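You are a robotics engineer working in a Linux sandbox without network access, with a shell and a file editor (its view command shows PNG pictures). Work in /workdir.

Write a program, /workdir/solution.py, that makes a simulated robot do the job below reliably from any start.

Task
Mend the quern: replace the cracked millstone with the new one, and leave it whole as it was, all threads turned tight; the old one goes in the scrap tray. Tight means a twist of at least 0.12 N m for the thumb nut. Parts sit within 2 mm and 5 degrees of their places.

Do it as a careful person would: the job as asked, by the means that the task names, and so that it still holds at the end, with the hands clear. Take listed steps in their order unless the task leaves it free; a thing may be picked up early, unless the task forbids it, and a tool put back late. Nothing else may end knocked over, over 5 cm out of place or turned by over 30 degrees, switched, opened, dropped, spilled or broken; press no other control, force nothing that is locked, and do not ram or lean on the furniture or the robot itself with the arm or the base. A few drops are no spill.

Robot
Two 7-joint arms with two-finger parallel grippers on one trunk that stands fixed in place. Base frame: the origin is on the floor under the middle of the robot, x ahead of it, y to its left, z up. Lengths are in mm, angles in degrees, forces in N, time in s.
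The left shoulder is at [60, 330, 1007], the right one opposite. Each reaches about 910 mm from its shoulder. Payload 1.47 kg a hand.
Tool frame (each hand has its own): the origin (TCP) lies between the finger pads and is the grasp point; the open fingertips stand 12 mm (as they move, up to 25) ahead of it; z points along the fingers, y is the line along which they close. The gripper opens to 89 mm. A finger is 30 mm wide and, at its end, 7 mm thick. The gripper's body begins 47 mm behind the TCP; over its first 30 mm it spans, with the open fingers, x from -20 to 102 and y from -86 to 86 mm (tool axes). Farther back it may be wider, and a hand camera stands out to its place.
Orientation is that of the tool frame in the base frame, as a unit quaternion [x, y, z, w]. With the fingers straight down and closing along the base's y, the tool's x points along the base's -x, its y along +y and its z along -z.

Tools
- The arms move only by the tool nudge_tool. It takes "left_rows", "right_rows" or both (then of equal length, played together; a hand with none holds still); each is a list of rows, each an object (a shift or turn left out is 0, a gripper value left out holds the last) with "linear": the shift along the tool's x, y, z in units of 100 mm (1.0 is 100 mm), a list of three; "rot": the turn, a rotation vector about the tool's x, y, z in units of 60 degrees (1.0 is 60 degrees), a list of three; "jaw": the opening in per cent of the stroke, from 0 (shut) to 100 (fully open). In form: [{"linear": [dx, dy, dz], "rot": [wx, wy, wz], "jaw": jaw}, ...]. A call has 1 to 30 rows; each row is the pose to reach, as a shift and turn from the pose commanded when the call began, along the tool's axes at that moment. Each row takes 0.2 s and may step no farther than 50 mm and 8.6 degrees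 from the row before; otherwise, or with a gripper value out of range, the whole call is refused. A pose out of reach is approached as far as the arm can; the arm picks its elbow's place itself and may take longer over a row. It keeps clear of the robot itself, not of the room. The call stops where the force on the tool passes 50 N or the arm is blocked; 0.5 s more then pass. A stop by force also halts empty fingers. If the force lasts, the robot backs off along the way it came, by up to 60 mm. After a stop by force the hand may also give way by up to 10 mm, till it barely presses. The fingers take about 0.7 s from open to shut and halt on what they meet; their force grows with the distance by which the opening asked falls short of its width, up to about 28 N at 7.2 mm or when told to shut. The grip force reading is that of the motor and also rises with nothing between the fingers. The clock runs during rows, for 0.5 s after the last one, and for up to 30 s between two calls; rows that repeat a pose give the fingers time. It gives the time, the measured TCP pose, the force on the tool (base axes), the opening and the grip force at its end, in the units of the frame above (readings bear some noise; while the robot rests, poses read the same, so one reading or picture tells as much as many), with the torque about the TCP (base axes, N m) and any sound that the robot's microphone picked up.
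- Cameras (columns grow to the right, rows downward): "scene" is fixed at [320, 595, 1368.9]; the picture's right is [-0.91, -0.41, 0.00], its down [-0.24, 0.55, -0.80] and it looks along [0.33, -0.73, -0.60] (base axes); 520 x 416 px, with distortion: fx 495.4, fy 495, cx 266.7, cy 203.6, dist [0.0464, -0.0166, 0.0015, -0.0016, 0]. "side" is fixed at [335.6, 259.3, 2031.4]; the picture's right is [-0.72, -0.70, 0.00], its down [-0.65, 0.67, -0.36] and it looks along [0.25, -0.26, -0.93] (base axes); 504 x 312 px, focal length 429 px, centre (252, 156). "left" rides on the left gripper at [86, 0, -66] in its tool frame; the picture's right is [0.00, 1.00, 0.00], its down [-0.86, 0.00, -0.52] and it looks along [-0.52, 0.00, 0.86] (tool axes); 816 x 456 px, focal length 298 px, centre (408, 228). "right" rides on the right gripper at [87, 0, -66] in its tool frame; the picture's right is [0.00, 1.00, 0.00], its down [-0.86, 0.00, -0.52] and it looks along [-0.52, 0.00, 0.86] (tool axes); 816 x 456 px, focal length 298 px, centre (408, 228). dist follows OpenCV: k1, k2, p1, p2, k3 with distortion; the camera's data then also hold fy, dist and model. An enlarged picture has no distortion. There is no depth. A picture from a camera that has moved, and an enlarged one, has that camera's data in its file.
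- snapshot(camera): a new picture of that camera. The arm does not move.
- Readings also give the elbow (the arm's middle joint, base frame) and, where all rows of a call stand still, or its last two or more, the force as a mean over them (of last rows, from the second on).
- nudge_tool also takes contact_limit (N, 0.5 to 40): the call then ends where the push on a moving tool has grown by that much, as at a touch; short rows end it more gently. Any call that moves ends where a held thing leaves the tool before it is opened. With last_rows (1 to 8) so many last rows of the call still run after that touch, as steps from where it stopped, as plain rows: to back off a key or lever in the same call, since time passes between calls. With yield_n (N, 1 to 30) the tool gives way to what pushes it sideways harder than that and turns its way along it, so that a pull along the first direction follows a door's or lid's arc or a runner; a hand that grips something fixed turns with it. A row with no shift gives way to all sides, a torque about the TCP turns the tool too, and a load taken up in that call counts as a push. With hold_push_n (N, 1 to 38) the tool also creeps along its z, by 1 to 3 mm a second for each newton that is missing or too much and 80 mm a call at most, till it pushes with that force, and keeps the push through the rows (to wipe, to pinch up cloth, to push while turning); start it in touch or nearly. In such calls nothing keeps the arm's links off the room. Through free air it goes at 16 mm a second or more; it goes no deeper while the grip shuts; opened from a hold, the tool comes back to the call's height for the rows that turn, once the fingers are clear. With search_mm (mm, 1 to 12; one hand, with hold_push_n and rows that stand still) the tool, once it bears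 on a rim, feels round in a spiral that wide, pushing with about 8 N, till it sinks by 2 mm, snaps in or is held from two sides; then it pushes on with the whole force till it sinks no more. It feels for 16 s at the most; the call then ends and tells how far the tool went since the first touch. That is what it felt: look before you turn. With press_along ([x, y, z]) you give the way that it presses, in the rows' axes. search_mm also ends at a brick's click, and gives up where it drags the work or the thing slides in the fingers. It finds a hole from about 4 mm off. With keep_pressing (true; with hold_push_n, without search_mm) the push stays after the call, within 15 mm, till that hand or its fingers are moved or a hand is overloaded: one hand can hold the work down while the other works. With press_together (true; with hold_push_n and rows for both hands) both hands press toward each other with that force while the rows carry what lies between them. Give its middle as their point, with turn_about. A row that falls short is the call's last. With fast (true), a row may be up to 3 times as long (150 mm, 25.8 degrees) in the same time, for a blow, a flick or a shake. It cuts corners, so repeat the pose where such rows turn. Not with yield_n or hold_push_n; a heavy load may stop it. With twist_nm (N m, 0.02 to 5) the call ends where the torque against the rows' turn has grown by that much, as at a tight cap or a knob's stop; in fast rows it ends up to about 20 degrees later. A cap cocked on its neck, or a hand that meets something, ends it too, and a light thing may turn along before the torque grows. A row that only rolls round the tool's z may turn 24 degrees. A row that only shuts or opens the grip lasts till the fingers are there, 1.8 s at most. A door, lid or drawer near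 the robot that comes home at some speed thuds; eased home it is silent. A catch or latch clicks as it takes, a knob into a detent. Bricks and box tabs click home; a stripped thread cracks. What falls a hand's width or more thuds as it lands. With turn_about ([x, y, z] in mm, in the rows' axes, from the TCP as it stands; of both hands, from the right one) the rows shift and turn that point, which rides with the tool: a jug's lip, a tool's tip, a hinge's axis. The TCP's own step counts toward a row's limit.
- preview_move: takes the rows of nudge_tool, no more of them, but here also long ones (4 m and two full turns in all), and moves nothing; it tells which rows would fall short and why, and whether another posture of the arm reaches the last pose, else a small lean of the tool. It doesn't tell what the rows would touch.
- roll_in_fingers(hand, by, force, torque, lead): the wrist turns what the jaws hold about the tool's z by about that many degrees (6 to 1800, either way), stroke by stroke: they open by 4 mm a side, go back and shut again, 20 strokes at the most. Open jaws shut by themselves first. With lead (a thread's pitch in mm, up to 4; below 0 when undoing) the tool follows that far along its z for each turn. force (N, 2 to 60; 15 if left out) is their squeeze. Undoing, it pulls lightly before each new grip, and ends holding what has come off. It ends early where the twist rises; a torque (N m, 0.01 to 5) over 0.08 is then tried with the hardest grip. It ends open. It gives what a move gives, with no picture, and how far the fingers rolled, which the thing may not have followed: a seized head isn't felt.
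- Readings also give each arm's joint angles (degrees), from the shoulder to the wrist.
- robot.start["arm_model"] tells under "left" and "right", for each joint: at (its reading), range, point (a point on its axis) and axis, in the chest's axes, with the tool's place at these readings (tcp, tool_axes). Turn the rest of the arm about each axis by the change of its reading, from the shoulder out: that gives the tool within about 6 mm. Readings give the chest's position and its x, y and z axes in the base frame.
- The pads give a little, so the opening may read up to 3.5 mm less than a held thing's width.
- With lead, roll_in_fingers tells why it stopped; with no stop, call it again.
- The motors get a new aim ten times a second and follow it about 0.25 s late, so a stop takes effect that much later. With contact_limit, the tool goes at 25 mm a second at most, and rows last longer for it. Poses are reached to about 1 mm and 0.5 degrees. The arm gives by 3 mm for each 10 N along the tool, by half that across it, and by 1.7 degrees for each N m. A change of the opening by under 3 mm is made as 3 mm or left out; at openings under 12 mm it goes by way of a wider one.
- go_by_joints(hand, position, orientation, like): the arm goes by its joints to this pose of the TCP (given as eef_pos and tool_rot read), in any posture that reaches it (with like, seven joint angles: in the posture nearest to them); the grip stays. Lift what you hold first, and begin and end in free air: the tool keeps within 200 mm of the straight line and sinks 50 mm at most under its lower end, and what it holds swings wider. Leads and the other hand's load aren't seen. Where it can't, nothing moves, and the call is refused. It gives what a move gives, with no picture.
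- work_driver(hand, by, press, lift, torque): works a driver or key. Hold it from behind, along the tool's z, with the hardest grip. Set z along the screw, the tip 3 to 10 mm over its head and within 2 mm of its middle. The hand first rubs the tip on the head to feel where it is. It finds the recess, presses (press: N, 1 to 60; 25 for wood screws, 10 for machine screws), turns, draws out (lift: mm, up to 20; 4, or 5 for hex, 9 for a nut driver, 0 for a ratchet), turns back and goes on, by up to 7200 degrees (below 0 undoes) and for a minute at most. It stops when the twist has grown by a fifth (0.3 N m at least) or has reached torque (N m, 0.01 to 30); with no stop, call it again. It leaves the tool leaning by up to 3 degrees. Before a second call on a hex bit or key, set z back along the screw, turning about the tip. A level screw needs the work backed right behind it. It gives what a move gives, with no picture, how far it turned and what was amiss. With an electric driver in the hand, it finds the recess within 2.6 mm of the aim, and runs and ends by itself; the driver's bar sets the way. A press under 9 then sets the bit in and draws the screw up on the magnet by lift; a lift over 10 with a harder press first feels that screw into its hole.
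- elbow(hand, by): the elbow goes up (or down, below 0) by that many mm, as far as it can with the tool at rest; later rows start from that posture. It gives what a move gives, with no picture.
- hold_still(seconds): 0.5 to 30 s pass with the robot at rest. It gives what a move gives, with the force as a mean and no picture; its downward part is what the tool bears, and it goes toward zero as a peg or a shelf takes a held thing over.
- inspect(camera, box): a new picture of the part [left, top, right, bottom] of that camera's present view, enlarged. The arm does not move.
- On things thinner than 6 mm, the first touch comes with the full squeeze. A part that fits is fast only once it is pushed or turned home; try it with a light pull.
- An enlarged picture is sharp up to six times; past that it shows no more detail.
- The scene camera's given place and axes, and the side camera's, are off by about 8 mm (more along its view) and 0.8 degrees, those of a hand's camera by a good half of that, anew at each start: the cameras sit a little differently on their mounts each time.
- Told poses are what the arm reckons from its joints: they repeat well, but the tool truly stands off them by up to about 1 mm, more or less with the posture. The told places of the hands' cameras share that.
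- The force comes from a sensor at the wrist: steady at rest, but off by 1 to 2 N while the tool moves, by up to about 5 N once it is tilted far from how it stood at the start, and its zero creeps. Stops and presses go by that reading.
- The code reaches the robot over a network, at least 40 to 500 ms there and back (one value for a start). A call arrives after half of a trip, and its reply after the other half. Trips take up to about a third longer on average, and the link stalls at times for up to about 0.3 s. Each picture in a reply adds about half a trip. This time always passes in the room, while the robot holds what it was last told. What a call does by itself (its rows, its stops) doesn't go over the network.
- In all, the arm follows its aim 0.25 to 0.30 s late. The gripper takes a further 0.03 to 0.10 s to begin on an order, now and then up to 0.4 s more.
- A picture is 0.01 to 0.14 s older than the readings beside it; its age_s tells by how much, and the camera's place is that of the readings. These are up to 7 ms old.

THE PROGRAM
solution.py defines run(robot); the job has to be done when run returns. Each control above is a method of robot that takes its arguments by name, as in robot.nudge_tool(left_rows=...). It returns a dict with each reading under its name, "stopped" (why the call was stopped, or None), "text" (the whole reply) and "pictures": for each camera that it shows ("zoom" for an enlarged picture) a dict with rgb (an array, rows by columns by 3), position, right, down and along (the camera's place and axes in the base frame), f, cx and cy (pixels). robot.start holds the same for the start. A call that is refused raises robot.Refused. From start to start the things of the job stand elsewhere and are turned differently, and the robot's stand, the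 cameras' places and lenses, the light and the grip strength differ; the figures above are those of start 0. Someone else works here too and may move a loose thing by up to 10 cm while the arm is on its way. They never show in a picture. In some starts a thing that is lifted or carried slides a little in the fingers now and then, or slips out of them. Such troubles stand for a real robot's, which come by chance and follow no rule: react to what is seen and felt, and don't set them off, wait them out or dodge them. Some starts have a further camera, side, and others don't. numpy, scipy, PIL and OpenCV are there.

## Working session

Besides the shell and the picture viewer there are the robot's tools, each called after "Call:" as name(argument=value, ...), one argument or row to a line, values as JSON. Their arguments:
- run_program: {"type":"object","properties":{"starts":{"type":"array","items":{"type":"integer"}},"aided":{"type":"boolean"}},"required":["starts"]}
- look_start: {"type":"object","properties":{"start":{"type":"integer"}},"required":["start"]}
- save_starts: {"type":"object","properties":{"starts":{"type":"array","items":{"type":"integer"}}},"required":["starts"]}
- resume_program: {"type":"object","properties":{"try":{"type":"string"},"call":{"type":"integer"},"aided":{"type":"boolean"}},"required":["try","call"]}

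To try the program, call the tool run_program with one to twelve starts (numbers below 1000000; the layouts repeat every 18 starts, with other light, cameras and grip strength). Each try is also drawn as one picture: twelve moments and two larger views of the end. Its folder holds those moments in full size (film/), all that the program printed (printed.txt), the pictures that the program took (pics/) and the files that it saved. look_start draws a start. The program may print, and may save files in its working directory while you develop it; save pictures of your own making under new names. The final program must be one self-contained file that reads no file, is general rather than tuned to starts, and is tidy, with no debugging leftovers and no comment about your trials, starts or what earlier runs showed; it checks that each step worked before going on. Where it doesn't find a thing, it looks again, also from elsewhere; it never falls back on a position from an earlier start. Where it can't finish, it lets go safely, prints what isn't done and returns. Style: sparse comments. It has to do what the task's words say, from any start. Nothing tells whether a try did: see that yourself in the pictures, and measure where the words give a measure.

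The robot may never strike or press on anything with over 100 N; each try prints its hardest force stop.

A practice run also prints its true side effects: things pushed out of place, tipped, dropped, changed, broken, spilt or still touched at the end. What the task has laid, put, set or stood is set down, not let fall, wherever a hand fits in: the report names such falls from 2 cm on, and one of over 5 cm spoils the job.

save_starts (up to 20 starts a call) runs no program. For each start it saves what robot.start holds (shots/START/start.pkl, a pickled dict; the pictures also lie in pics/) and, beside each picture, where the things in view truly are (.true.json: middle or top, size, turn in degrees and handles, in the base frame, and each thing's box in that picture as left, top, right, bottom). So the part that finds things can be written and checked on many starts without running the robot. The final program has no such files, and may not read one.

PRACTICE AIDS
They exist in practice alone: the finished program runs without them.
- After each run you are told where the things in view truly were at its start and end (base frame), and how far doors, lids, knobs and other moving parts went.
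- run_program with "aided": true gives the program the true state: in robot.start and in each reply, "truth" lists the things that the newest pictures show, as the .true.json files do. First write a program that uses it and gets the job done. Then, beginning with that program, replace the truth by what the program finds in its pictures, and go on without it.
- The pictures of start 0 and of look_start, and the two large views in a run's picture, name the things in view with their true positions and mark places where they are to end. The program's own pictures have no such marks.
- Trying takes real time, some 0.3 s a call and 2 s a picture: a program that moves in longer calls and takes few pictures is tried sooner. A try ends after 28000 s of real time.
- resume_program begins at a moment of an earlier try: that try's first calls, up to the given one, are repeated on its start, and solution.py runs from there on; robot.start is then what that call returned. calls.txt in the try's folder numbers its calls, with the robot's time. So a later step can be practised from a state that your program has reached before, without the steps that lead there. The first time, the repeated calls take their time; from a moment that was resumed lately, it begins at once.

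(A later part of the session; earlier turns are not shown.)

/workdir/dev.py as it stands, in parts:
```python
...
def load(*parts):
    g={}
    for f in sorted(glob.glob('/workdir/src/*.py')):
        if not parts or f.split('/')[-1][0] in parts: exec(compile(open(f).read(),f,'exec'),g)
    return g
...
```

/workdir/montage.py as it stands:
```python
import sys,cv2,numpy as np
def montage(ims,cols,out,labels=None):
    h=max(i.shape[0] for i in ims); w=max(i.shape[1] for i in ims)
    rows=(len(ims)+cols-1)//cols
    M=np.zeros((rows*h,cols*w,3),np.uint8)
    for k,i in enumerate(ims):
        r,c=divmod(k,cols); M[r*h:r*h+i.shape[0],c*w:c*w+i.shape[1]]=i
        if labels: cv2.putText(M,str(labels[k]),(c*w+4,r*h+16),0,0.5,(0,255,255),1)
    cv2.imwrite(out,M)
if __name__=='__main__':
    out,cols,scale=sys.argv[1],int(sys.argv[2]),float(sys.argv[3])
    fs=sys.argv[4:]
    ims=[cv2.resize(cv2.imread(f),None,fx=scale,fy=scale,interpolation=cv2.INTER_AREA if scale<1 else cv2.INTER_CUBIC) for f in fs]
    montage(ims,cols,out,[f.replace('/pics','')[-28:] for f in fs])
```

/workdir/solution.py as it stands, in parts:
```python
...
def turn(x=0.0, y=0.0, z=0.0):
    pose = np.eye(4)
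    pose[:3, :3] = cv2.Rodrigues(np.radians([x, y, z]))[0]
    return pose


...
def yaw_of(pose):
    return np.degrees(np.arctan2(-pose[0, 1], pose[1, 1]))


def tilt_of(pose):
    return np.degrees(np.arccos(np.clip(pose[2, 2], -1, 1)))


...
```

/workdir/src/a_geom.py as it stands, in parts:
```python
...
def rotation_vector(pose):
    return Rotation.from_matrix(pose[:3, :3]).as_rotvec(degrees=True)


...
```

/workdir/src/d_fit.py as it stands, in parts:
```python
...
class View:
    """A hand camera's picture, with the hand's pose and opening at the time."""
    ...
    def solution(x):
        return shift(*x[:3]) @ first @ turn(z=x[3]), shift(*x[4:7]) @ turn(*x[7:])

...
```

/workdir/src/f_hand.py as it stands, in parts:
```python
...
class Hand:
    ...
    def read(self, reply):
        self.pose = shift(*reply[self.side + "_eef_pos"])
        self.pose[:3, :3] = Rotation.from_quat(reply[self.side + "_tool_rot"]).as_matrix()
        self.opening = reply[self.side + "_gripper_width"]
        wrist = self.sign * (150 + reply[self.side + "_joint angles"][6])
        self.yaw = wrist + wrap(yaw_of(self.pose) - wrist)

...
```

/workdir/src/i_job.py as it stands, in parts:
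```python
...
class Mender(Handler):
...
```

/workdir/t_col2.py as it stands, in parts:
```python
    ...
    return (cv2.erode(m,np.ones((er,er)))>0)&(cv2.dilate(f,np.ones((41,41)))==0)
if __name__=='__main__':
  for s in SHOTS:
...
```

```bash
cd /workdir && cat src/h_handle.py src/i_job.py; cat dev.py
```

```text
# ---------------------------------------------------------------- picking up and setting down

def righting(axis, yaw, pitch):
    """The pitch at which to set down a part that was gripped at this yaw and pitch, and a cost for what is left."""
    along, across, up = axis @ turn(z=yaw)[:3, :3]
    lean = np.degrees(np.arctan2(along, up))
    if abs(across) > 0.25:
        return pitch, 80
    for goals, slack, cost in (([0], 32, 0), ([-90, 90] if abs(lean) > 110 else [], 8, 20)):
        for goal in goals:
            wanted = pitch + wrap(goal - lean)
            release = np.clip(wanted, -28, 60)
            if abs(wanted - release) <= slack:
                return release, cost + abs(wanted - release) / 5
    return pitch, 45


class Handler(Bench):

    def grasp_at(self, hand, part, heights, centre, yaw, pitch, slide):
        """The tool's pose and the part's width for one way to grip it, or None if there is no room."""
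        tool = pointing_down(*apply(part.pose, centre), yaw, pitch) @ shift(x=slide)
        local = apply(inverse(tool) @ part.pose, part.shape.edges[:, 0])
        between = local[(abs(local[:, 0]) < 16) & (local[:, 2] < 9), 1]
        width = np.ptp(between)
        if width > 76 or hand.overreach(tool) > 25:
            return None
        tool = tool @ shift(y=between.min() + width / 2, z=9 - fingertip(width))
        points = np.vstack([hand_points(width), hand_points(width + 14)])
        lift = max(1.5 - self.table.clearance(heights, apply(tool, points)), 0)
        return (raised(tool, lift), width) if lift < 7.2 else None

    def plan_grasp(self, hand, part, ready, goal_yaw):
        """A ready grasp takes an upright part by its axis, from above; the others are to set it right."""
        axis, options = part.pose[:3, 2], []
        first = yaw_of(part.pose) if abs(axis[2]) > 0.98 else np.degrees(np.arctan2(axis[1], axis[0]))
        for k, centre in enumerate(part.grips[:1] if ready else part.grips):
            for offset in range(0, 360, 15):
                yaw = first + offset
                if ready and part is self.crank and abs(wrap(offset, 180)) > 15:
                    continue
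                for pitch in (0,) if ready else (0, -15, -28, 20, 40):
                    cost = hand.strain(yaw) + abs(pitch) / 15
                    if not ready:
                        cost += righting(axis, yaw, pitch)[1] + 12 * ((k == 0) != (axis[2] > 0.8))
                    elif goal_yaw is not None:
                        cost += min(hand.strain(goal_yaw + offset + more) for more in range(0, 360, part.period))
                    cost += abs(wrap(offset)) / 12 * (ready and part is self.crank)
                    options += [(cost + abs(slide), centre, yaw, pitch, slide) for slide in (0, 4, -4, 8, -8)[:3 if ready else 5]]
        heights, refused = self.table.heights(self.known(part), margin=2.5), set()
        for _, centre, yaw, pitch, slide in sorted(options, key=lambda option: option[0]):
            plan = (yaw, pitch) not in refused and self.grasp_at(hand, part, heights, centre, yaw, pitch, slide)
            if plan and hand.reaches(plan[0]):
                return plan
            if plan:
                refused.add((yaw, pitch))
        return None

    def approach(self, hand, part, ready=True, goal_yaw=None):
        """Brings the open fingers round the part; returns its width, or None if the hand can't get there."""
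        for attempt in range(4):
            plan = self.plan_grasp(hand, part, ready, goal_yaw)
            if not plan:
                return None
            tool, width = plan
            if attempt and apart(tool, hand.aim) < 6 and abs(wrap(yaw_of(tool) - hand.yaw)) < 20:
                break
            self.travel(hand, raised(tool, 40), width + 14)
            seated = part in self.on_spindle
            self.confirm(self.confirm_quern(hand) if seated else hand.look(part.centre, part.radius + 35), part)
        else:
            raise Again(f"the {part.name} doesn't lie still")
        hand.move([raised(tool, hand.aim[2, 3] - tool[2, 3])], opening=width + 14)
        if hand.feel(tool, 5, step=3) > 2.5:
            hand.move([raised(hand.aim, 40)])
            self.place(self.quern if seated else part, None)
            raise Again(f"the fingers met something on their way to the {part.name}")
        return width

    def pick(self, hand, part, ready=True, goal_yaw=None):
        width = self.approach(hand, part, ready, goal_yaw)
        if width is None:
            return False
        hand.set_jaws(0)
        if hand.opening < 8 or (ready and abs(hand.opening - width) > 5):
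            hand.set_jaws(width + 14)
            self.place(self.quern if part in self.on_spindle else part, None)
            raise Again(f"the fingers missed the {part.name}")
        self.take(hand, part, inverse(hand.pose) @ part.pose)
        return True

    def take(self, hand, part, grip):
        hand.part, hand.grip, hand.width, hand.sure = part, grip, hand.opening, True
        part.pose = None
        self.on_spindle.pop(part, None)

    def release(self, hand):
        part, hand.part = hand.part, None
        part.pose = hand.pose @ hand.grip
        hand.set_jaws(hand.width + 14)

    def resting(self, hand, spot, yaw, pitch):
        """The tool's pose with the held part's lowest point at the spot's level, and its middle over the spot."""
        tool = pointing_down(0, 0, 0, yaw, pitch)
        corners = apply(tool @ hand.grip, hand.part.corners)
        low, high = corners.min(0), corners.max(0)
        return shift(*spot - np.r_[(low + high)[:2] / 2, low[2]]) @ tool

    def plan_rest(self, hand, spots, pitch, liked_yaw):
        heights, refused = self.table.heights(self.known(), margin=6), []
        points = np.vstack([hand_points(hand.width), hand_points(hand.width + 14)])
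        yaws = sorted(liked_yaw + np.arange(0, 360, 20), key=lambda yaw: abs(wrap(yaw - liked_yaw)) / 20 + hand.strain(yaw))
        for spot in spots:
            for yaw in yaws:
                tool = self.resting(hand, spot, yaw, pitch)
                body = apply(tool, points)
                body[:, 2] -= 4 * (body[:, 2] > spot[2] + 20)
                if hand.overreach(tool) < 0 and self.table.clearance(heights, body) > -0.5 and refused.count(yaw) < 2:
                    if hand.reaches(tool):
                        return spot, yaw
                    refused.append(yaw)
        return None

    def free_spots(self, part, takers):
        """Bare places for the part within these hands' reach: roomy, well inside the edge and near the quern."""
        table, size = self.table, np.ptp(part.corners, axis=0).max() / 2
        room = table.distance(table.bare & (table.heights(self.known()) <= table.z))
        cost = (np.linalg.norm(table.cells[..., :2] - self.quern.pose[:2, 3], axis=2)
                - 2 * np.minimum(room, size + 45) - 1.5 * np.minimum(table.distance(table.top), 110))
        good = room > size + 20
        for hand in takers:
            good &= np.linalg.norm(table.cells[..., :2] - hand.shoulder[:2], axis=2) < 660
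        spots = table.cells[::6, ::6][good[::6, ::6]] + table.z * UP
        return spots[np.argsort(table.at(cost, spots))][:150]

    def set_down(self, hand, spot, yaw, pitch):
        part = hand.part
        self.travel(hand, raised(self.resting(hand, spot, yaw, pitch), 14))
        self.measure_grip(hand.look(apply(hand.pose @ hand.grip, part.middle), part.radius + 20))
        drop = self.resting(hand, spot, yaw, pitch)[2, 3] - hand.aim[2, 3]
        early = hand.feel(raised(hand.aim, drop - 10), 2.5) - 10
        if early > (5 if hand.sure else 20):
            self.find()
            raise Again(f"something lies where the {part.name} was to go")
        self.release(hand)

    def put_aside(self, hand, taker):
        """Sets the held part on a bare spot that the taker can reach, as upright as the wrist can turn it."""
        part, held = hand.part, pointing_down(0, 0, 0, 0) @ hand.grip
        pitch_now = np.degrees(np.arcsin(-(turn(z=-hand.yaw) @ hand.aim)[0, 2]))
        best, cost = righting((turn(y=pitch_now) @ held)[:3, 2], 0, pitch_now)
        liked = hand.sign * 50 if cost > 40 else hand.sign * 130 if best > 20 else hand.yaw
        for attempt in range(2):
            spots = self.free_spots(part, {hand, taker})
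            for pitch in (best, pitch_now):
                plan = self.plan_rest(hand, spots, pitch, liked)
                if plan:
                    self.set_down(hand, *plan, pitch)
                    if not hand.sure or tilt_of(part.pose) > 4:
                        point, part.pose = part.centre, None
                        hand.move([raised(hand.aim, 70)], 15)
                        self.examine(part, point)
                    return
            self.find()
        raise Failed(f"there is no room to set the {part.name} down")

    def held_well(self, hand):
        return hand.sure and hand.grip[2, 2] < -0.96 and np.hypot(*hand.grip[:2, 3]) < 12


# ---------------------------------------------------------------- the job

class Mender(Handler):

    def __init__(self, robot):
        super().__init__(robot)
        self.crank_yaw = None

    def fetch(self, part, taker, goal_yaw=None, hold=True):
        """Gets the part upright into the taker's fingers or, without hold, onto the table."""
        for _ in range(16):
            holder = next((hand for hand in self.hands if hand.part), None)
            if holder and hold and holder is taker and self.held_well(holder):
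                return
            if holder:
                self.put_aside(holder, taker)
            elif part.pose is None:
                self.find(part)
            elif part is self.nut and part in self.on_spindle:
                self.unscrew()
            elif not hold and tilt_of(part.pose) < 5 and part.pose[2, 3] < self.table.z + 2:
                return
            elif not (tilt_of(part.pose) < 8 and self.pick(taker, part, True, goal_yaw)
                      or any(self.pick(hand, part, False) for hand in sorted(self.hands, key=lambda h: h is not taker))):
                part.pose = None
                raise Again(f"no hand can get at the {part.name}")
        raise Failed(f"the {part.name} can't be got upright")

    def surround_nut(self):
        if self.approach(self.worker, self.nut) is None:
            raise Failed("the hand can't get at the thumb nut")
        return self.on_spindle[self.nut][0] - SHOULDER

    def unscrew(self):
        hand = self.worker
        for _ in range(8):
            self.surround_nut()
            grip = inverse(hand.pose) @ self.nut.pose
            hand.roll(-1800)
            if hand.opening < 33:
                if hand.opening < 20:
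                    raise Again("the fingers lost the thumb nut")
                return self.take(hand, self.nut, grip)
        raise Failed("the thumb nut doesn't come off")

    def take_off_nut(self):
        self.fetch(self.nut, self.worker, hold=False)

    def take_off_crank(self):
        if self.crank_yaw is None:
            self.approach(self.worker, self.crank)
            self.crank_yaw = yaw_of(self.crank.pose)
        self.fetch(self.crank, self.worker, hold=False)

    def scrap_old_stone(self):
        def spot():
            return self.tray.pose[:3, 3] + TRAY_FLOOR * UP

        hand = min(self.hands, key=lambda hand: max(hand.overreach(pointing_down(*spot() + 70 * UP, 0)), 0))
        self.fetch(self.old, hand)
        plan = self.plan_rest(hand, [spot()], 0, hand.yaw)
        if not plan:
            raise Failed("the hand can't get into the scrap tray")
        self.travel(hand, raised(self.resting(hand, *plan, 0), 40))
        self.confirm(hand.look(), self.tray)
        self.set_down(hand, spot(), plan[1], 0)
        self.travel(hand, raised(hand.aim, 50))
        self.confirm(hand.look(self.old.centre, 65), self.old)

    def line_up(self, part, yaw):
        """Holds the part over the spindle; returns the tool's pose with the part on its seat."""
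        hand = self.worker

        def seated():
            return standing(*self.quern.pose[:2, 3], self.table.z + part.seat, yaw()) @ inverse(hand.grip)

        for attempt in range(3):
            hover = raised(seated(), SPINDLE_TOP + 13 - part.seat)
            if attempt and apart(hover, hand.pose) < 2.5 and np.linalg.norm(rotation_vector(inverse(hover) @ hand.pose)) < 5:
                break
            self.travel(hand, hover)
            view = self.confirm_quern(hand)
            if part is self.crank:
                self.confirm(view, self.new)
            if not self.held_well(hand):
                raise Again(f"the {part.name} sits askew in the fingers")
        hand.move([raised(seated(), SPINDLE_TOP + 4 - part.seat)], 4)
        return seated()

    def seat(self, part):
        """Leaves the held part on the spindle."""
        self.release(self.worker)
        self.on_spindle[part] = part.pose[2, 3] - self.table.z, yaw_of(part.pose)

    def slide_on(self, part, yaw):
        """Puts the stone or the crank on its seat, at the yaw that the function gives."""
        hand = self.worker
        if part not in self.on_spindle:
            self.fetch(part, hand, yaw())
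            more = min(range(0, 360, part.period), key=lambda more: hand.strain(yaw() + more - yaw_of(hand.aim @ hand.grip) + hand.yaw))
            home = self.line_up(part, lambda: yaw() + more)
            hand.feel(raised(home, -2), 5, step=2)
            for _ in range(3):
                if hand.pose[2, 3] > home[2, 3] + 2:
                    hand.press([{}] * 3, 9, search_mm=3)
            if hand.pose[2, 3] > home[2, 3] + 4:
                raise Again(f"the {part.name} doesn't go on")
            self.seat(part)
        for _ in range(3):
            self.travel(hand, pointing_down(*self.quern.pose[:2, 3], self.table.z + part.seat + 70, hand.yaw), Hand.OPEN)
            self.confirm(self.confirm_quern(hand), part)
            if self.on_spindle[part][0] > part.seat + 1.8:
                self.fetch(part, hand, yaw())
                raise Again(f"the {part.name} isn't down on its seat")
            error = wrap(yaw() - yaw_of(part.pose), part.period)
            if abs(error) < 2.2 or not self.pick(hand, part, True, yaw()):
                return
            self.measure_grip(hand.look(apply(hand.pose @ hand.grip, part.middle), part.radius + 20))
            error = wrap(yaw() - yaw_of(hand.pose @ hand.grip), part.period)
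            hand.move([hand.aim @ hand.grip @ turn(z=error) @ inverse(hand.grip)])
            self.seat(part)

    def fit_new_stone(self):
        self.slide_on(self.new, lambda: self.crank_yaw)

    def fit_crank(self):
        self.slide_on(self.crank, lambda: self.crank_yaw + wrap(yaw_of(self.new.pose) - self.crank_yaw, 60))

    def start_nut(self):
        hand, first_yaw = self.worker, self.worker.sign * 155 + 135
        self.fetch(self.nut, hand)
        home = self.line_up(self.nut, lambda: first_yaw + yaw_of(pointing_down(0, 0, 0, 0) @ hand.grip))
        hand.feel(raised(home, 3), 3, step=1)
        if hand.pose[2, 3] > home[2, 3] + 8.8:
            hand.press([{}] * 3, 6, search_mm=3)
        if hand.pose[2, 3] > home[2, 3] + 9.5:
            raise Again("the thumb nut doesn't find its thread")
        axis = -hand.grip[:3, 2]
        for _ in range(2):
            hand.press([{"rot": (axis * k * 8 / 60).tolist()} for k in range(1, 17)], 4, turn_about=hand.grip[:3, 3].tolist())
        self.seat(self.nut)

    def screw_on_nut(self):
        if self.nut not in self.on_spindle:
            self.start_nut()
        tight, before = False, np.inf
        for _ in range(8):
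            gap = self.surround_nut()
            if tight and gap < 1.2:
                return
            if gap > 2.5 and (tight or gap > before - 0.7):
                self.unscrew()
                raise Again("the thumb nut doesn't run down its thread")
            tight, before = "torque asked" in self.worker.roll(1800, torque=NUT_TORQUE), gap
        raise Failed("the thumb nut doesn't get tight")

    def carry_out(self, step):
        for _ in range(10):
            try:
                if self.quern.pose is None or self.tray.pose is None:
                    self.find()
                return step()
            except Again as reason:
                print(f"Trying again: {reason}.")
        raise Failed("too many things went wrong")

    def clear_off(self):
        for hand in self.hands:
            try:
                if hand.part:
                    self.put_aside(hand, hand)
                self.withdraw(hand)
            except (Again, Failed, self.robot.Refused) as reason:
                print(f"The {hand.side} hand isn't clear: {reason}.")


def run(robot):
    mender = Mender(robot)
    steps = [("find the new stone", lambda: mender.find(mender.new)),
             ("take off the thumb nut", mender.take_off_nut),
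             ("take off the crank", mender.take_off_crank),
             ("put the cracked stone in the scrap tray", mender.scrap_old_stone),
             ("fit the new stone", mender.fit_new_stone),
             ("fit the crank", mender.fit_crank),
             ("screw the thumb nut tight", mender.screw_on_nut)]
    try:
        mender.get_bearings()
        while steps:
            mender.carry_out(steps[0][1])
            print(f"Done: {steps.pop(0)[0]}.")
    except (Again, Failed, robot.Refused) as reason:
        print(f"Stopped: {reason}. Not done: {'; '.join(name for name, _ in steps)}.")
    mender.clear_off()
import pickle,glob,json,time,sys
def load(*parts):
    g={}
    for f in sorted(glob.glob('/workdir/src/*.py')):
        if not parts or f.split('/')[-1][0] in parts: exec(compile(open(f).read(),f,'exec'),g)
    return g
G=load()
globals().update({k:v for k,v in G.items() if not k.startswith('__')})
from montage import montage
REL=np.eye(4); REL[:3]=np.array([[0,1,0],[-.8552,0,-.5182],[-.5182,0,.8552],[86,0,-66]]).T
class FH:
    def __init__(s,m=np.zeros(6),w=88.7,tint=(-.08,-.17,5.18)): s.mount=shift(*m[:3])@turn(*m[3:]); s.camera=REL; s.opening=w; s.table_tint=np.array(tint)
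def mk(pic,h,T=None,w=None):
    if T is not None: h.camera=inverse(T)@camera_pose(pic)
    if w is not None: h.opening=w
    v=View(pic,h); v.rgb=np.ascontiguousarray(pic['rgb']); return v
def qT(p,q):
    T=np.eye(4); T[:3,:3]=Rotation.from_quat(q).as_matrix(); T[:3,3]=p; return T
def pview(path,h):
    d=pickle.load(open(path,'rb')); v=mk(d['pic'],h,qT(d['p'],d['q']),d['w']); v.truth=d.get('truth'); return v
def jview(path,h,w=None):
    p=json.load(open(path+'.json')); p['rgb']=cv2.imread(path+'.png')[:,:,::-1]; return mk(p,h,None,w)
def draw(view,items,others=(),scale=1,im=None):
    im=cv2.resize(view.rgb[:,:,::-1],None,fx=scale,fy=scale,interpolation=cv2.INTER_CUBIC) if im is None else im
    for shape,pose in items:
        pts,n=view.outline(shape,pose,others)
        for u in view.project(pts,pose): cv2.circle(im,tuple(np.round(((u+.5)*scale-.5)*16).astype(int)),14,(255,255,0),-1,cv2.LINE_AA,4)
    return im
def ps(T): return '(%.1f %.1f %.1f yaw %.1f tilt %.1f)'%(*T[:3,3],yaw_of(T),tilt_of(T)) if T is not None else 'None'
def ms(h): return np.r_[h.mount[:3,3],rotation_vector(h.mount)].round(2)
SHOTS=list(range(18))+list(range(100,118))
def start_views(s):
    d=pickle.load(open(f'/workdir/shots/{s}/start.pkl','rb')); vs=[]
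    for c in('left','right'):
        h=FH(); v=mk(d['pictures'][c],h,qT(d[c+'_eef_pos'],d[c+'_tool_rot']),d[c+'_gripper_width']); h.table_tint=table_tint(v,740); vs.append(v)
    t={}
    for k in(s%18,s):
        for c in('scene','left','right'): t.update({x['name']:x for x in json.load(open(f'/workdir/shots/{k}/pics/000_{c}.true.json'))['things']})
    return vs,t
def things():
    return dict(quern=Thing("quern", base_shape(Shape()), "dark", (0, 0, 40), 66, 1),tray=Thing("scrap tray", tray_shape(Shape(3)), "white", (0, 0, 15), 62, 180),
      new=Thing("new stone", stone_shape(Shape()), "grey", (0, 0, 15), 30, 180, BED_TOP, [1]),old=Thing("old stone", stone_shape(Shape()), "brown", (0, 0, 15), 30, 180, BED_TOP, [1]),
      crank=Thing("crank", crank_shape(Shape()), "red", (3, 0, 4), 17, 360, STONE_TOP, [1]),nut=Thing("nut", nut_shape(Shape(1)), "brass", (0, 0, 13), 16, 30, SHOULDER, [1]))
```

```bash
cd /workdir && mkdir -p devsrc && cat > devsrc/debug.py <<'EOF'


# ---------------------------------------------------------------- DEV ONLY
import pickle, time, traceback, copy
LOG = open("log.txt", "w", buffering=1)
DEPTH, CLOCK, TRUTH, NPIC, NCALL = [0], [0.0], {}, [0], [0]

def ps(T):
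    return '(%.1f %.1f %.1f y%.1f t%.1f)' % (*T[:3, 3], yaw_of(T), min(tilt_of(T), 180 - tilt_of(T)) if T[2, 2] < -0.2 and tilt_of(T) > 179.9 else tilt_of(T))

def show(x):
    if isinstance(x, Hand): return x.side
    if isinstance(x, Thing): return x.name
    if isinstance(x, View): return 'view%d' % getattr(x, 'n', -1)
    if isinstance(x, Shape): return 'shape'
    if isinstance(x, np.ndarray):
        if x.shape == (4, 4): return ps(x)
        return str(x.round(1).tolist()) if x.size < 8 else 'array%s' % (x.shape,)
    if isinstance(x, (list, tuple)): return '[' + ', '.join(show(y) for y in (x if len(x) < 5 else x[-1:])) + (' of %d' % len(x) if len(x) >= 5 else '') + ']'
    if isinstance(x, (float, np.floating)): return '%.2f' % x
    if callable(x): return getattr(x, '__name__', 'fn')
    return str(x)[:70]

def log(*a):
    LOG.write('%6.1f #%-3d %s%s\n' % (CLOCK[0], NCALL[0], ' ' * DEPTH[0], ' '.join(str(x) for x in a)))

def traced(fn, name, method, after=None, enter=True):
    def inner(*a, **k):
        args = ', '.join([show(x) for x in a[method:]] + ['%s=%s' % (n, show(x)) for n, x in k.items()])
        if enter: log(name + '(' + args + ')')
        DEPTH[0] += 1; t0 = time.process_time()
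        try:
            r = fn(*a, **k)
        except Exception as e:
            if not getattr(e, 'logged', False): log('!!', type(e).__name__, e)
            e.logged = True
            raise
        finally:
            DEPTH[0] -= 1
        extra = after(*a, **k) if after else ''
        if not enter: log(name + '(' + args + ') ->', show(r), extra, 'cpu %.1f' % (time.process_time() - t0) if time.process_time() - t0 > 0.5 else '')
        elif r is not None or extra: log(' ' + name, '->', show(r), extra)
        return r
    return inner

def trace(cls, names, after=None, enter=True):
    for n in names.split():
        if cls is None:
            if n in globals(): globals()[n] = traced(globals()[n], n, 0, after, enter)
        elif hasattr(cls, n): setattr(cls, n, traced(getattr(cls, n), n, 0 if cls is Hand else 1, after, enter))

def dump(m, tag):
    robot = m.robot
    try:
        m.robot = None
        for h in m.hands: h.robot = None
        state = dict(poses={t.name: t.pose for t in m.things}, z=m.table.z if m.table else None, on={t.name: v for t, v in m.on_spindle.items()},
                     hands=[{k: (v.name if isinstance(v, Thing) else v) for k, v in h.__dict__.items()} for h in m.hands],
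                     extra={k: v for k, v in m.__dict__.items() if isinstance(v, (float, int, np.floating, type(None)))},
                     table={k: v for k, v in m.table.__dict__.items() if k != 'cells'} if m.table else None)
        import zlib
        open('state_%03d_%s.pkz' % (NCALL[0], tag), 'wb').write(zlib.compress(pickle.dumps(state)))
    finally:
        m.robot = robot
        for h in m.hands: h.robot = robot

def truth_of(thing):
    key = {'quern': 'quern', 'scrap tray': 'tray', 'cracked stone': 'crack', 'new stone': 'new', 'crank': 'crank', 'thumb nut': 'nut'}[thing.name]
    return ' '.join('T[%s]' % v for k, v in TRUTH.items() if key in k)

_view_init = View.__init__
def view_init(self, picture, hand):
    _view_init(self, picture, hand)
    NPIC[0] += 1; self.n = NPIC[0]
    ok, png = cv2.imencode('.png', np.ascontiguousarray(picture['rgb'][:, :, ::-1]))
    pickle.dump(dict(pic={k: v for k, v in picture.items() if k != 'rgb'}, png=png, side=hand.side, camera=hand.camera, mount=hand.mount, opening=hand.opening,
                     tint=hand.table_tint, grip=hand.grip, part=hand.part.name if hand.part else None, truth=dict(TRUTH)), open('view_%03d.pkl' % self.n, 'wb'))
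View.__init__ = view_init

trace(Hand, 'move feel press set_jaws roll', lambda h, *a, **k: 'at %s w%.1f' % (ps(h.pose), h.opening), enter=False)
trace(Hand, 'look reaches', enter=False)
trace(None, 'recognise sight_quern calibrate table_height table_tint', enter=False)
_match, _patches = match, patches
def match(views, shape, pose, *a, **k):
    r = _match(views, shape, pose, *a, **k); log('match', show(views), ps(pose), '%.2f' % r); return r
def patches(views, thing, *a, **k):
    r = _patches(views, thing, *a, **k); log('patches', thing.name, show(r[:4])); return r
trace(Mender, 'get_bearings circle calibrate_on survey find examine travel approach pick release set_down put_aside fetch unscrew surround_nut line_up slide_on start_nut seat clear_off')
trace(Mender, 'plan_grasp plan_rest possible free_spots', enter=False)
trace(Mender, 'confirm', lambda m, v, t: ps(t.pose) + ' ' + truth_of(t))
trace(Mender, 'measure_grip', lambda m, v: 'grip %s sure %s part %s %s' % (ps(turn(y=180) @ v.hand.grip), v.hand.sure, ps(v.tool @ v.hand.grip), truth_of(v.hand.part)))
_carry_out = Mender.carry_out
def carry_out(self, step, *a):
    dump(self, getattr(step, '__name__', 'step').strip('<>'))
    log('==== STEP', show(step), [(h.side, np.r_[h.mount[:3, 3], rotation_vector(h.mount)].round(2).tolist()) for h in self.hands])
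    return _carry_out(self, step, *a)
Mender.carry_out = carry_out

class Tap:
    def __init__(self, robot):
        self._r, self.start, self.Refused = robot, robot.start, robot.Refused
        self.note(robot.start)
    def note(self, reply):
        CLOCK[0] = reply.get('time_s', CLOCK[0])
        for t in reply.get('truth') or []:
            TRUTH[t['name']] = '%s @%.0f ' % (t['name'], CLOCK[0]) + ' '.join('%s' % (v,) for k, v in t.items() if k in ('middle', 'top', 'turn', 'tilt', 'turn_deg'))
    def __getattr__(self, name):
        fn = getattr(self._r, name)
        def call(**k):
            reply = fn(**k); NCALL[0] += 1
            self.note(reply)
            if reply.get('stopped'): log('  stop:', reply['stopped'][:150])
            for line in reply['text'].split('\n'):
                if any(w in line for w in ('sound', 'heard', 'microphone', 'fingers rolled')): log('  ', line[:150])
            return reply
        return call

_run = run
def run(robot):
    try:
        _run(Tap(robot))
    except Exception:
        log(traceback.format_exc()); print(traceback.format_exc()[-900:])
    log('END cpu %.0f' % time.process_time())
EOF
cat > build.sh <<'EOF'
#!/bin/bash
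# build.sh [extra dev files]
cd /workdir; cat src/*.py "$@" > solution.py; python3 -m py_compile solution.py && wc -l solution.py
EOF
chmod +x build.sh; ./build.sh devsrc/debug.py; ls runs; python3 - <<'EOF'
import json,pickle
print(json.dumps(json.load(open('/workdir/shots/0/pics/000_scene.true.json')))[:2500])
d=pickle.load(open('/workdir/shots/0/start.pkl','rb')); print(d.keys()); print(d['arm_model']['right'])
EOF
which pyflakes pylint; python3 -c "import pyflakes" ; python3 -c "import numba"; python3 -c "import mujoco"
```

```text
1482 solution.py
002_start0
003_start0
004_start0
005_start1
005_start2
006_start1
006_start2
008_start0
{"time_s": 0.0, "things": [{"name": "spice quern", "centre": [602.0, -42.0, 794.0], "size": [136.0, 136.0, 109.0], "yaw": -123.0, "tilt": 0, "foot_top_z": [740.0, 849.0], "box": [234, 218, 308, 281]}, {"name": "new millstone", "centre": [625.0, 224.0, 764.0], "size": [58.0, 58.0, 32.0], "yaw": -32.0, "tilt": 0, "foot_top_z": [748.0, 780.0], "box": [163, 335, 205, 379]}, {"name": "quern crank", "centre": [590.0, -60.0, 851.0], "size": [72.0, 34.0, 43.0], "yaw": -123.0, "tilt": 1, "foot_top_z": [829.0, 873.0], "box": [262, 188, 299, 224]}, {"name": "thumb nut", "centre": [602.0, -42.0, 851.0], "size": [28.0, 28.0, 24.0], "yaw": -123.0, "tilt": 0, "foot_top_z": [839.0, 863.0], "box": [263, 200, 280, 219]}, {"name": "cracked millstone", "centre": [602.0, -42.0, 822.0], "size": [58.0, 58.0, 32.0], "yaw": -123.0, "tilt": 0, "foot_top_z": [806.0, 838.0], "box": [255, 210, 288, 239]}, {"name": "quern scrap", "top": [669.0, -261.0, 744.0], "size": [124.0, 114.0], "yaw": -86.0}, {"name": "scrap tray", "centre": [669.0, -261.0, 753.0], "size": [130.0, 120.0, 26.0], "yaw": -86.0, "tilt": 0, "foot_top_z": [740.0, 766.0], "box": [249, 159, 315, 206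]}, {"name": "cherry jar", "centre": [590.0, -440.0, 777.0], "size": [56.0, 56.0, 74.0], "yaw": -103.0, "tilt": 0, "foot_top_z": [740.0, 814.0], "box": [330, 126, 354, 161]}]}
dict_keys(['stopped', 'text', 'time_s', 'left_eef_pos', 'left_tool_rot', 'left_force', 'left_moment', 'left_gripper_width', 'left_grasp_force', 'left_joint angles', 'left_elbow', 'right_eef_pos', 'right_tool_rot', 'right_force', 'right_moment', 'right_gripper_width', 'right_grasp_force', 'right_joint angles', 'right_elbow', 'chest position', 'chest axes', 'pictures', 'arm_model'])
{'at': [80.23, -31.4, -45.64, 117.18, -21.95, 86.21, -139.35], 'range': [[-175.0, 175.0], [-116.0, 118.0], [-175.0, 175.0], [-3.0, 181.0], [-175.0, 175.0], [-95.0, 178.0], [-175.0, 175.0]], 'point': [[60.0, -330.0, 0.0], [60.0, -330.0, 0.0], [34.1, -480.4, 250.1], [76.4, -455.9, 269.2], [358.2, -252.2, 318.4], [358.2, -252.2, 318.4], [415.9, -202.8, 221.4]], 'axis': [[0.0, 0.0, 1.0], [-0.9855, 0.1697, 0.0], [-0.0884, -0.5134, 0.8536], [-0.5855, 0.7201, 0.3724], [0.7572, 0.6498, -0.0659], [-0.6513, 0.7588, -0.0006], [0.0006, -0.0004, -1.0]], 'slides': [False, False, False, False, False, False, False], 'tcp': [416.0, -202.8, 71.6], 'tool_axes': [[-1.0, 0.0003, -0.0006], [0.0003, 1.0, -0.0004], [0.0006, -0.0004, -1.0]]}which: no pyflakes in (/usr/local/sbin:/usr/local/bin:/usr/sbin:/usr/bin:/sbin:/bin)
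which: no pylint in (/usr/local/sbin:/usr/local/bin:/usr/sbin:/usr/bin:/sbin:/bin)
Traceback (most recent call last):
  File "<string>", line 1, in <module>
    import pyflakes
ModuleNotFoundError: No module named 'pyflakes'
Traceback (most recent call last):
  File "<string>", line 1, in <module>
    import numba
ModuleNotFoundError: No module named 'numba'
```

```bash
cd /workdir && python3 - <<'EOF'
s=open('devsrc/debug.py').read()
s=s.replace("""TRUTH[t['name']] = '%s @%.0f ' % (t['name'], CLOCK[0]) + ' '.join('%s' % (v,) for k, v in t.items() if k in ('middle', 'top', 'turn', 'tilt', 'turn_deg'))""",
"""if 'centre' in t: TRUTH[t['name']] = '@%.0f %s foot %s y%s t%s' % (CLOCK[0], t['centre'], t['foot_top_z'][0], t['yaw'], t['tilt'])""")
s=s.replace("{'quern': 'quern', 'scrap tray': 'tray', 'cracked stone': 'crack', 'new stone': 'new', 'crank': 'crank', 'thumb nut': 'nut'}","{'quern': 'spice quern', 'scrap tray': 'scrap tray', 'cracked stone': 'cracked m', 'new stone': 'new m', 'crank': 'crank', 'thumb nut': 'thumb'}")
open('devsrc/debug.py','w').write(s)
EOF
./build.sh devsrc/debug.py
```

```text
1482 solution.py
```

Call:
run_program(
  starts=[3],
  aided=true,
)

```text
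start 3: the program ran to its end; ended at 214 s after 90 calls; force stops 0; side effects: none; picture: runs/009_start3/film.png
truly, at the start (base frame, mm): spice quern middle [682.0, -50.0, 794.0], turned -94.0 degrees; new millstone middle [610.0, 122.0, 764.0], turned 74.0 degrees; quern crank middle [681.0, -72.0, 851.0], turned -94.0 degrees; thumb nut middle [682.0, -50.0, 851.0], turned -94.0 degrees; cracked millstone middle [682.0, -50.0, 822.0], turned -94.0 degrees; quern scrap top [645.0, -244.0, 744.0], turned -106.0 degrees; quern parts board middle [593.0, 183.0, 744.0], turned -107.0 degrees; scrap tray middle [645.0, -244.0, 753.0], turned -106.0 degrees; cherry jar middle [590.0, -440.0, 777.0], turned -103.0 degrees
truly, at the end (base frame, mm): spice quern middle [682.0, -50.0, 794.0], turned -94.0 degrees; new millstone middle [610.0, 122.0, 764.0], turned 74.0 degrees; quern crank middle [681.0, -72.0, 851.0], turned -94.0 degrees; thumb nut middle [682.0, -50.0, 851.0], turned -94.0 degrees; cracked millstone middle [682.0, -50.0, 822.0], turned -94.0 degrees; quern scrap top [645.0, -244.0, 744.0], turned -106.0 degrees; cherry jar middle [590.0, -440.0, 777.0], turned -103.0 degrees; quern parts board middle [593.0, 183.0, 744.0], turned -107.0 degrees; scrap tray middle [645.0, -244.0, 753.0], turned -106.0 degrees
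Stopped: the scrap tray can't be found. Not done: find the new stone; take off the thumb nut; take off the crank; put the cracked stone in the scrap tray; fit the new stone; fit the crank; screw the thumb nut tight.
```

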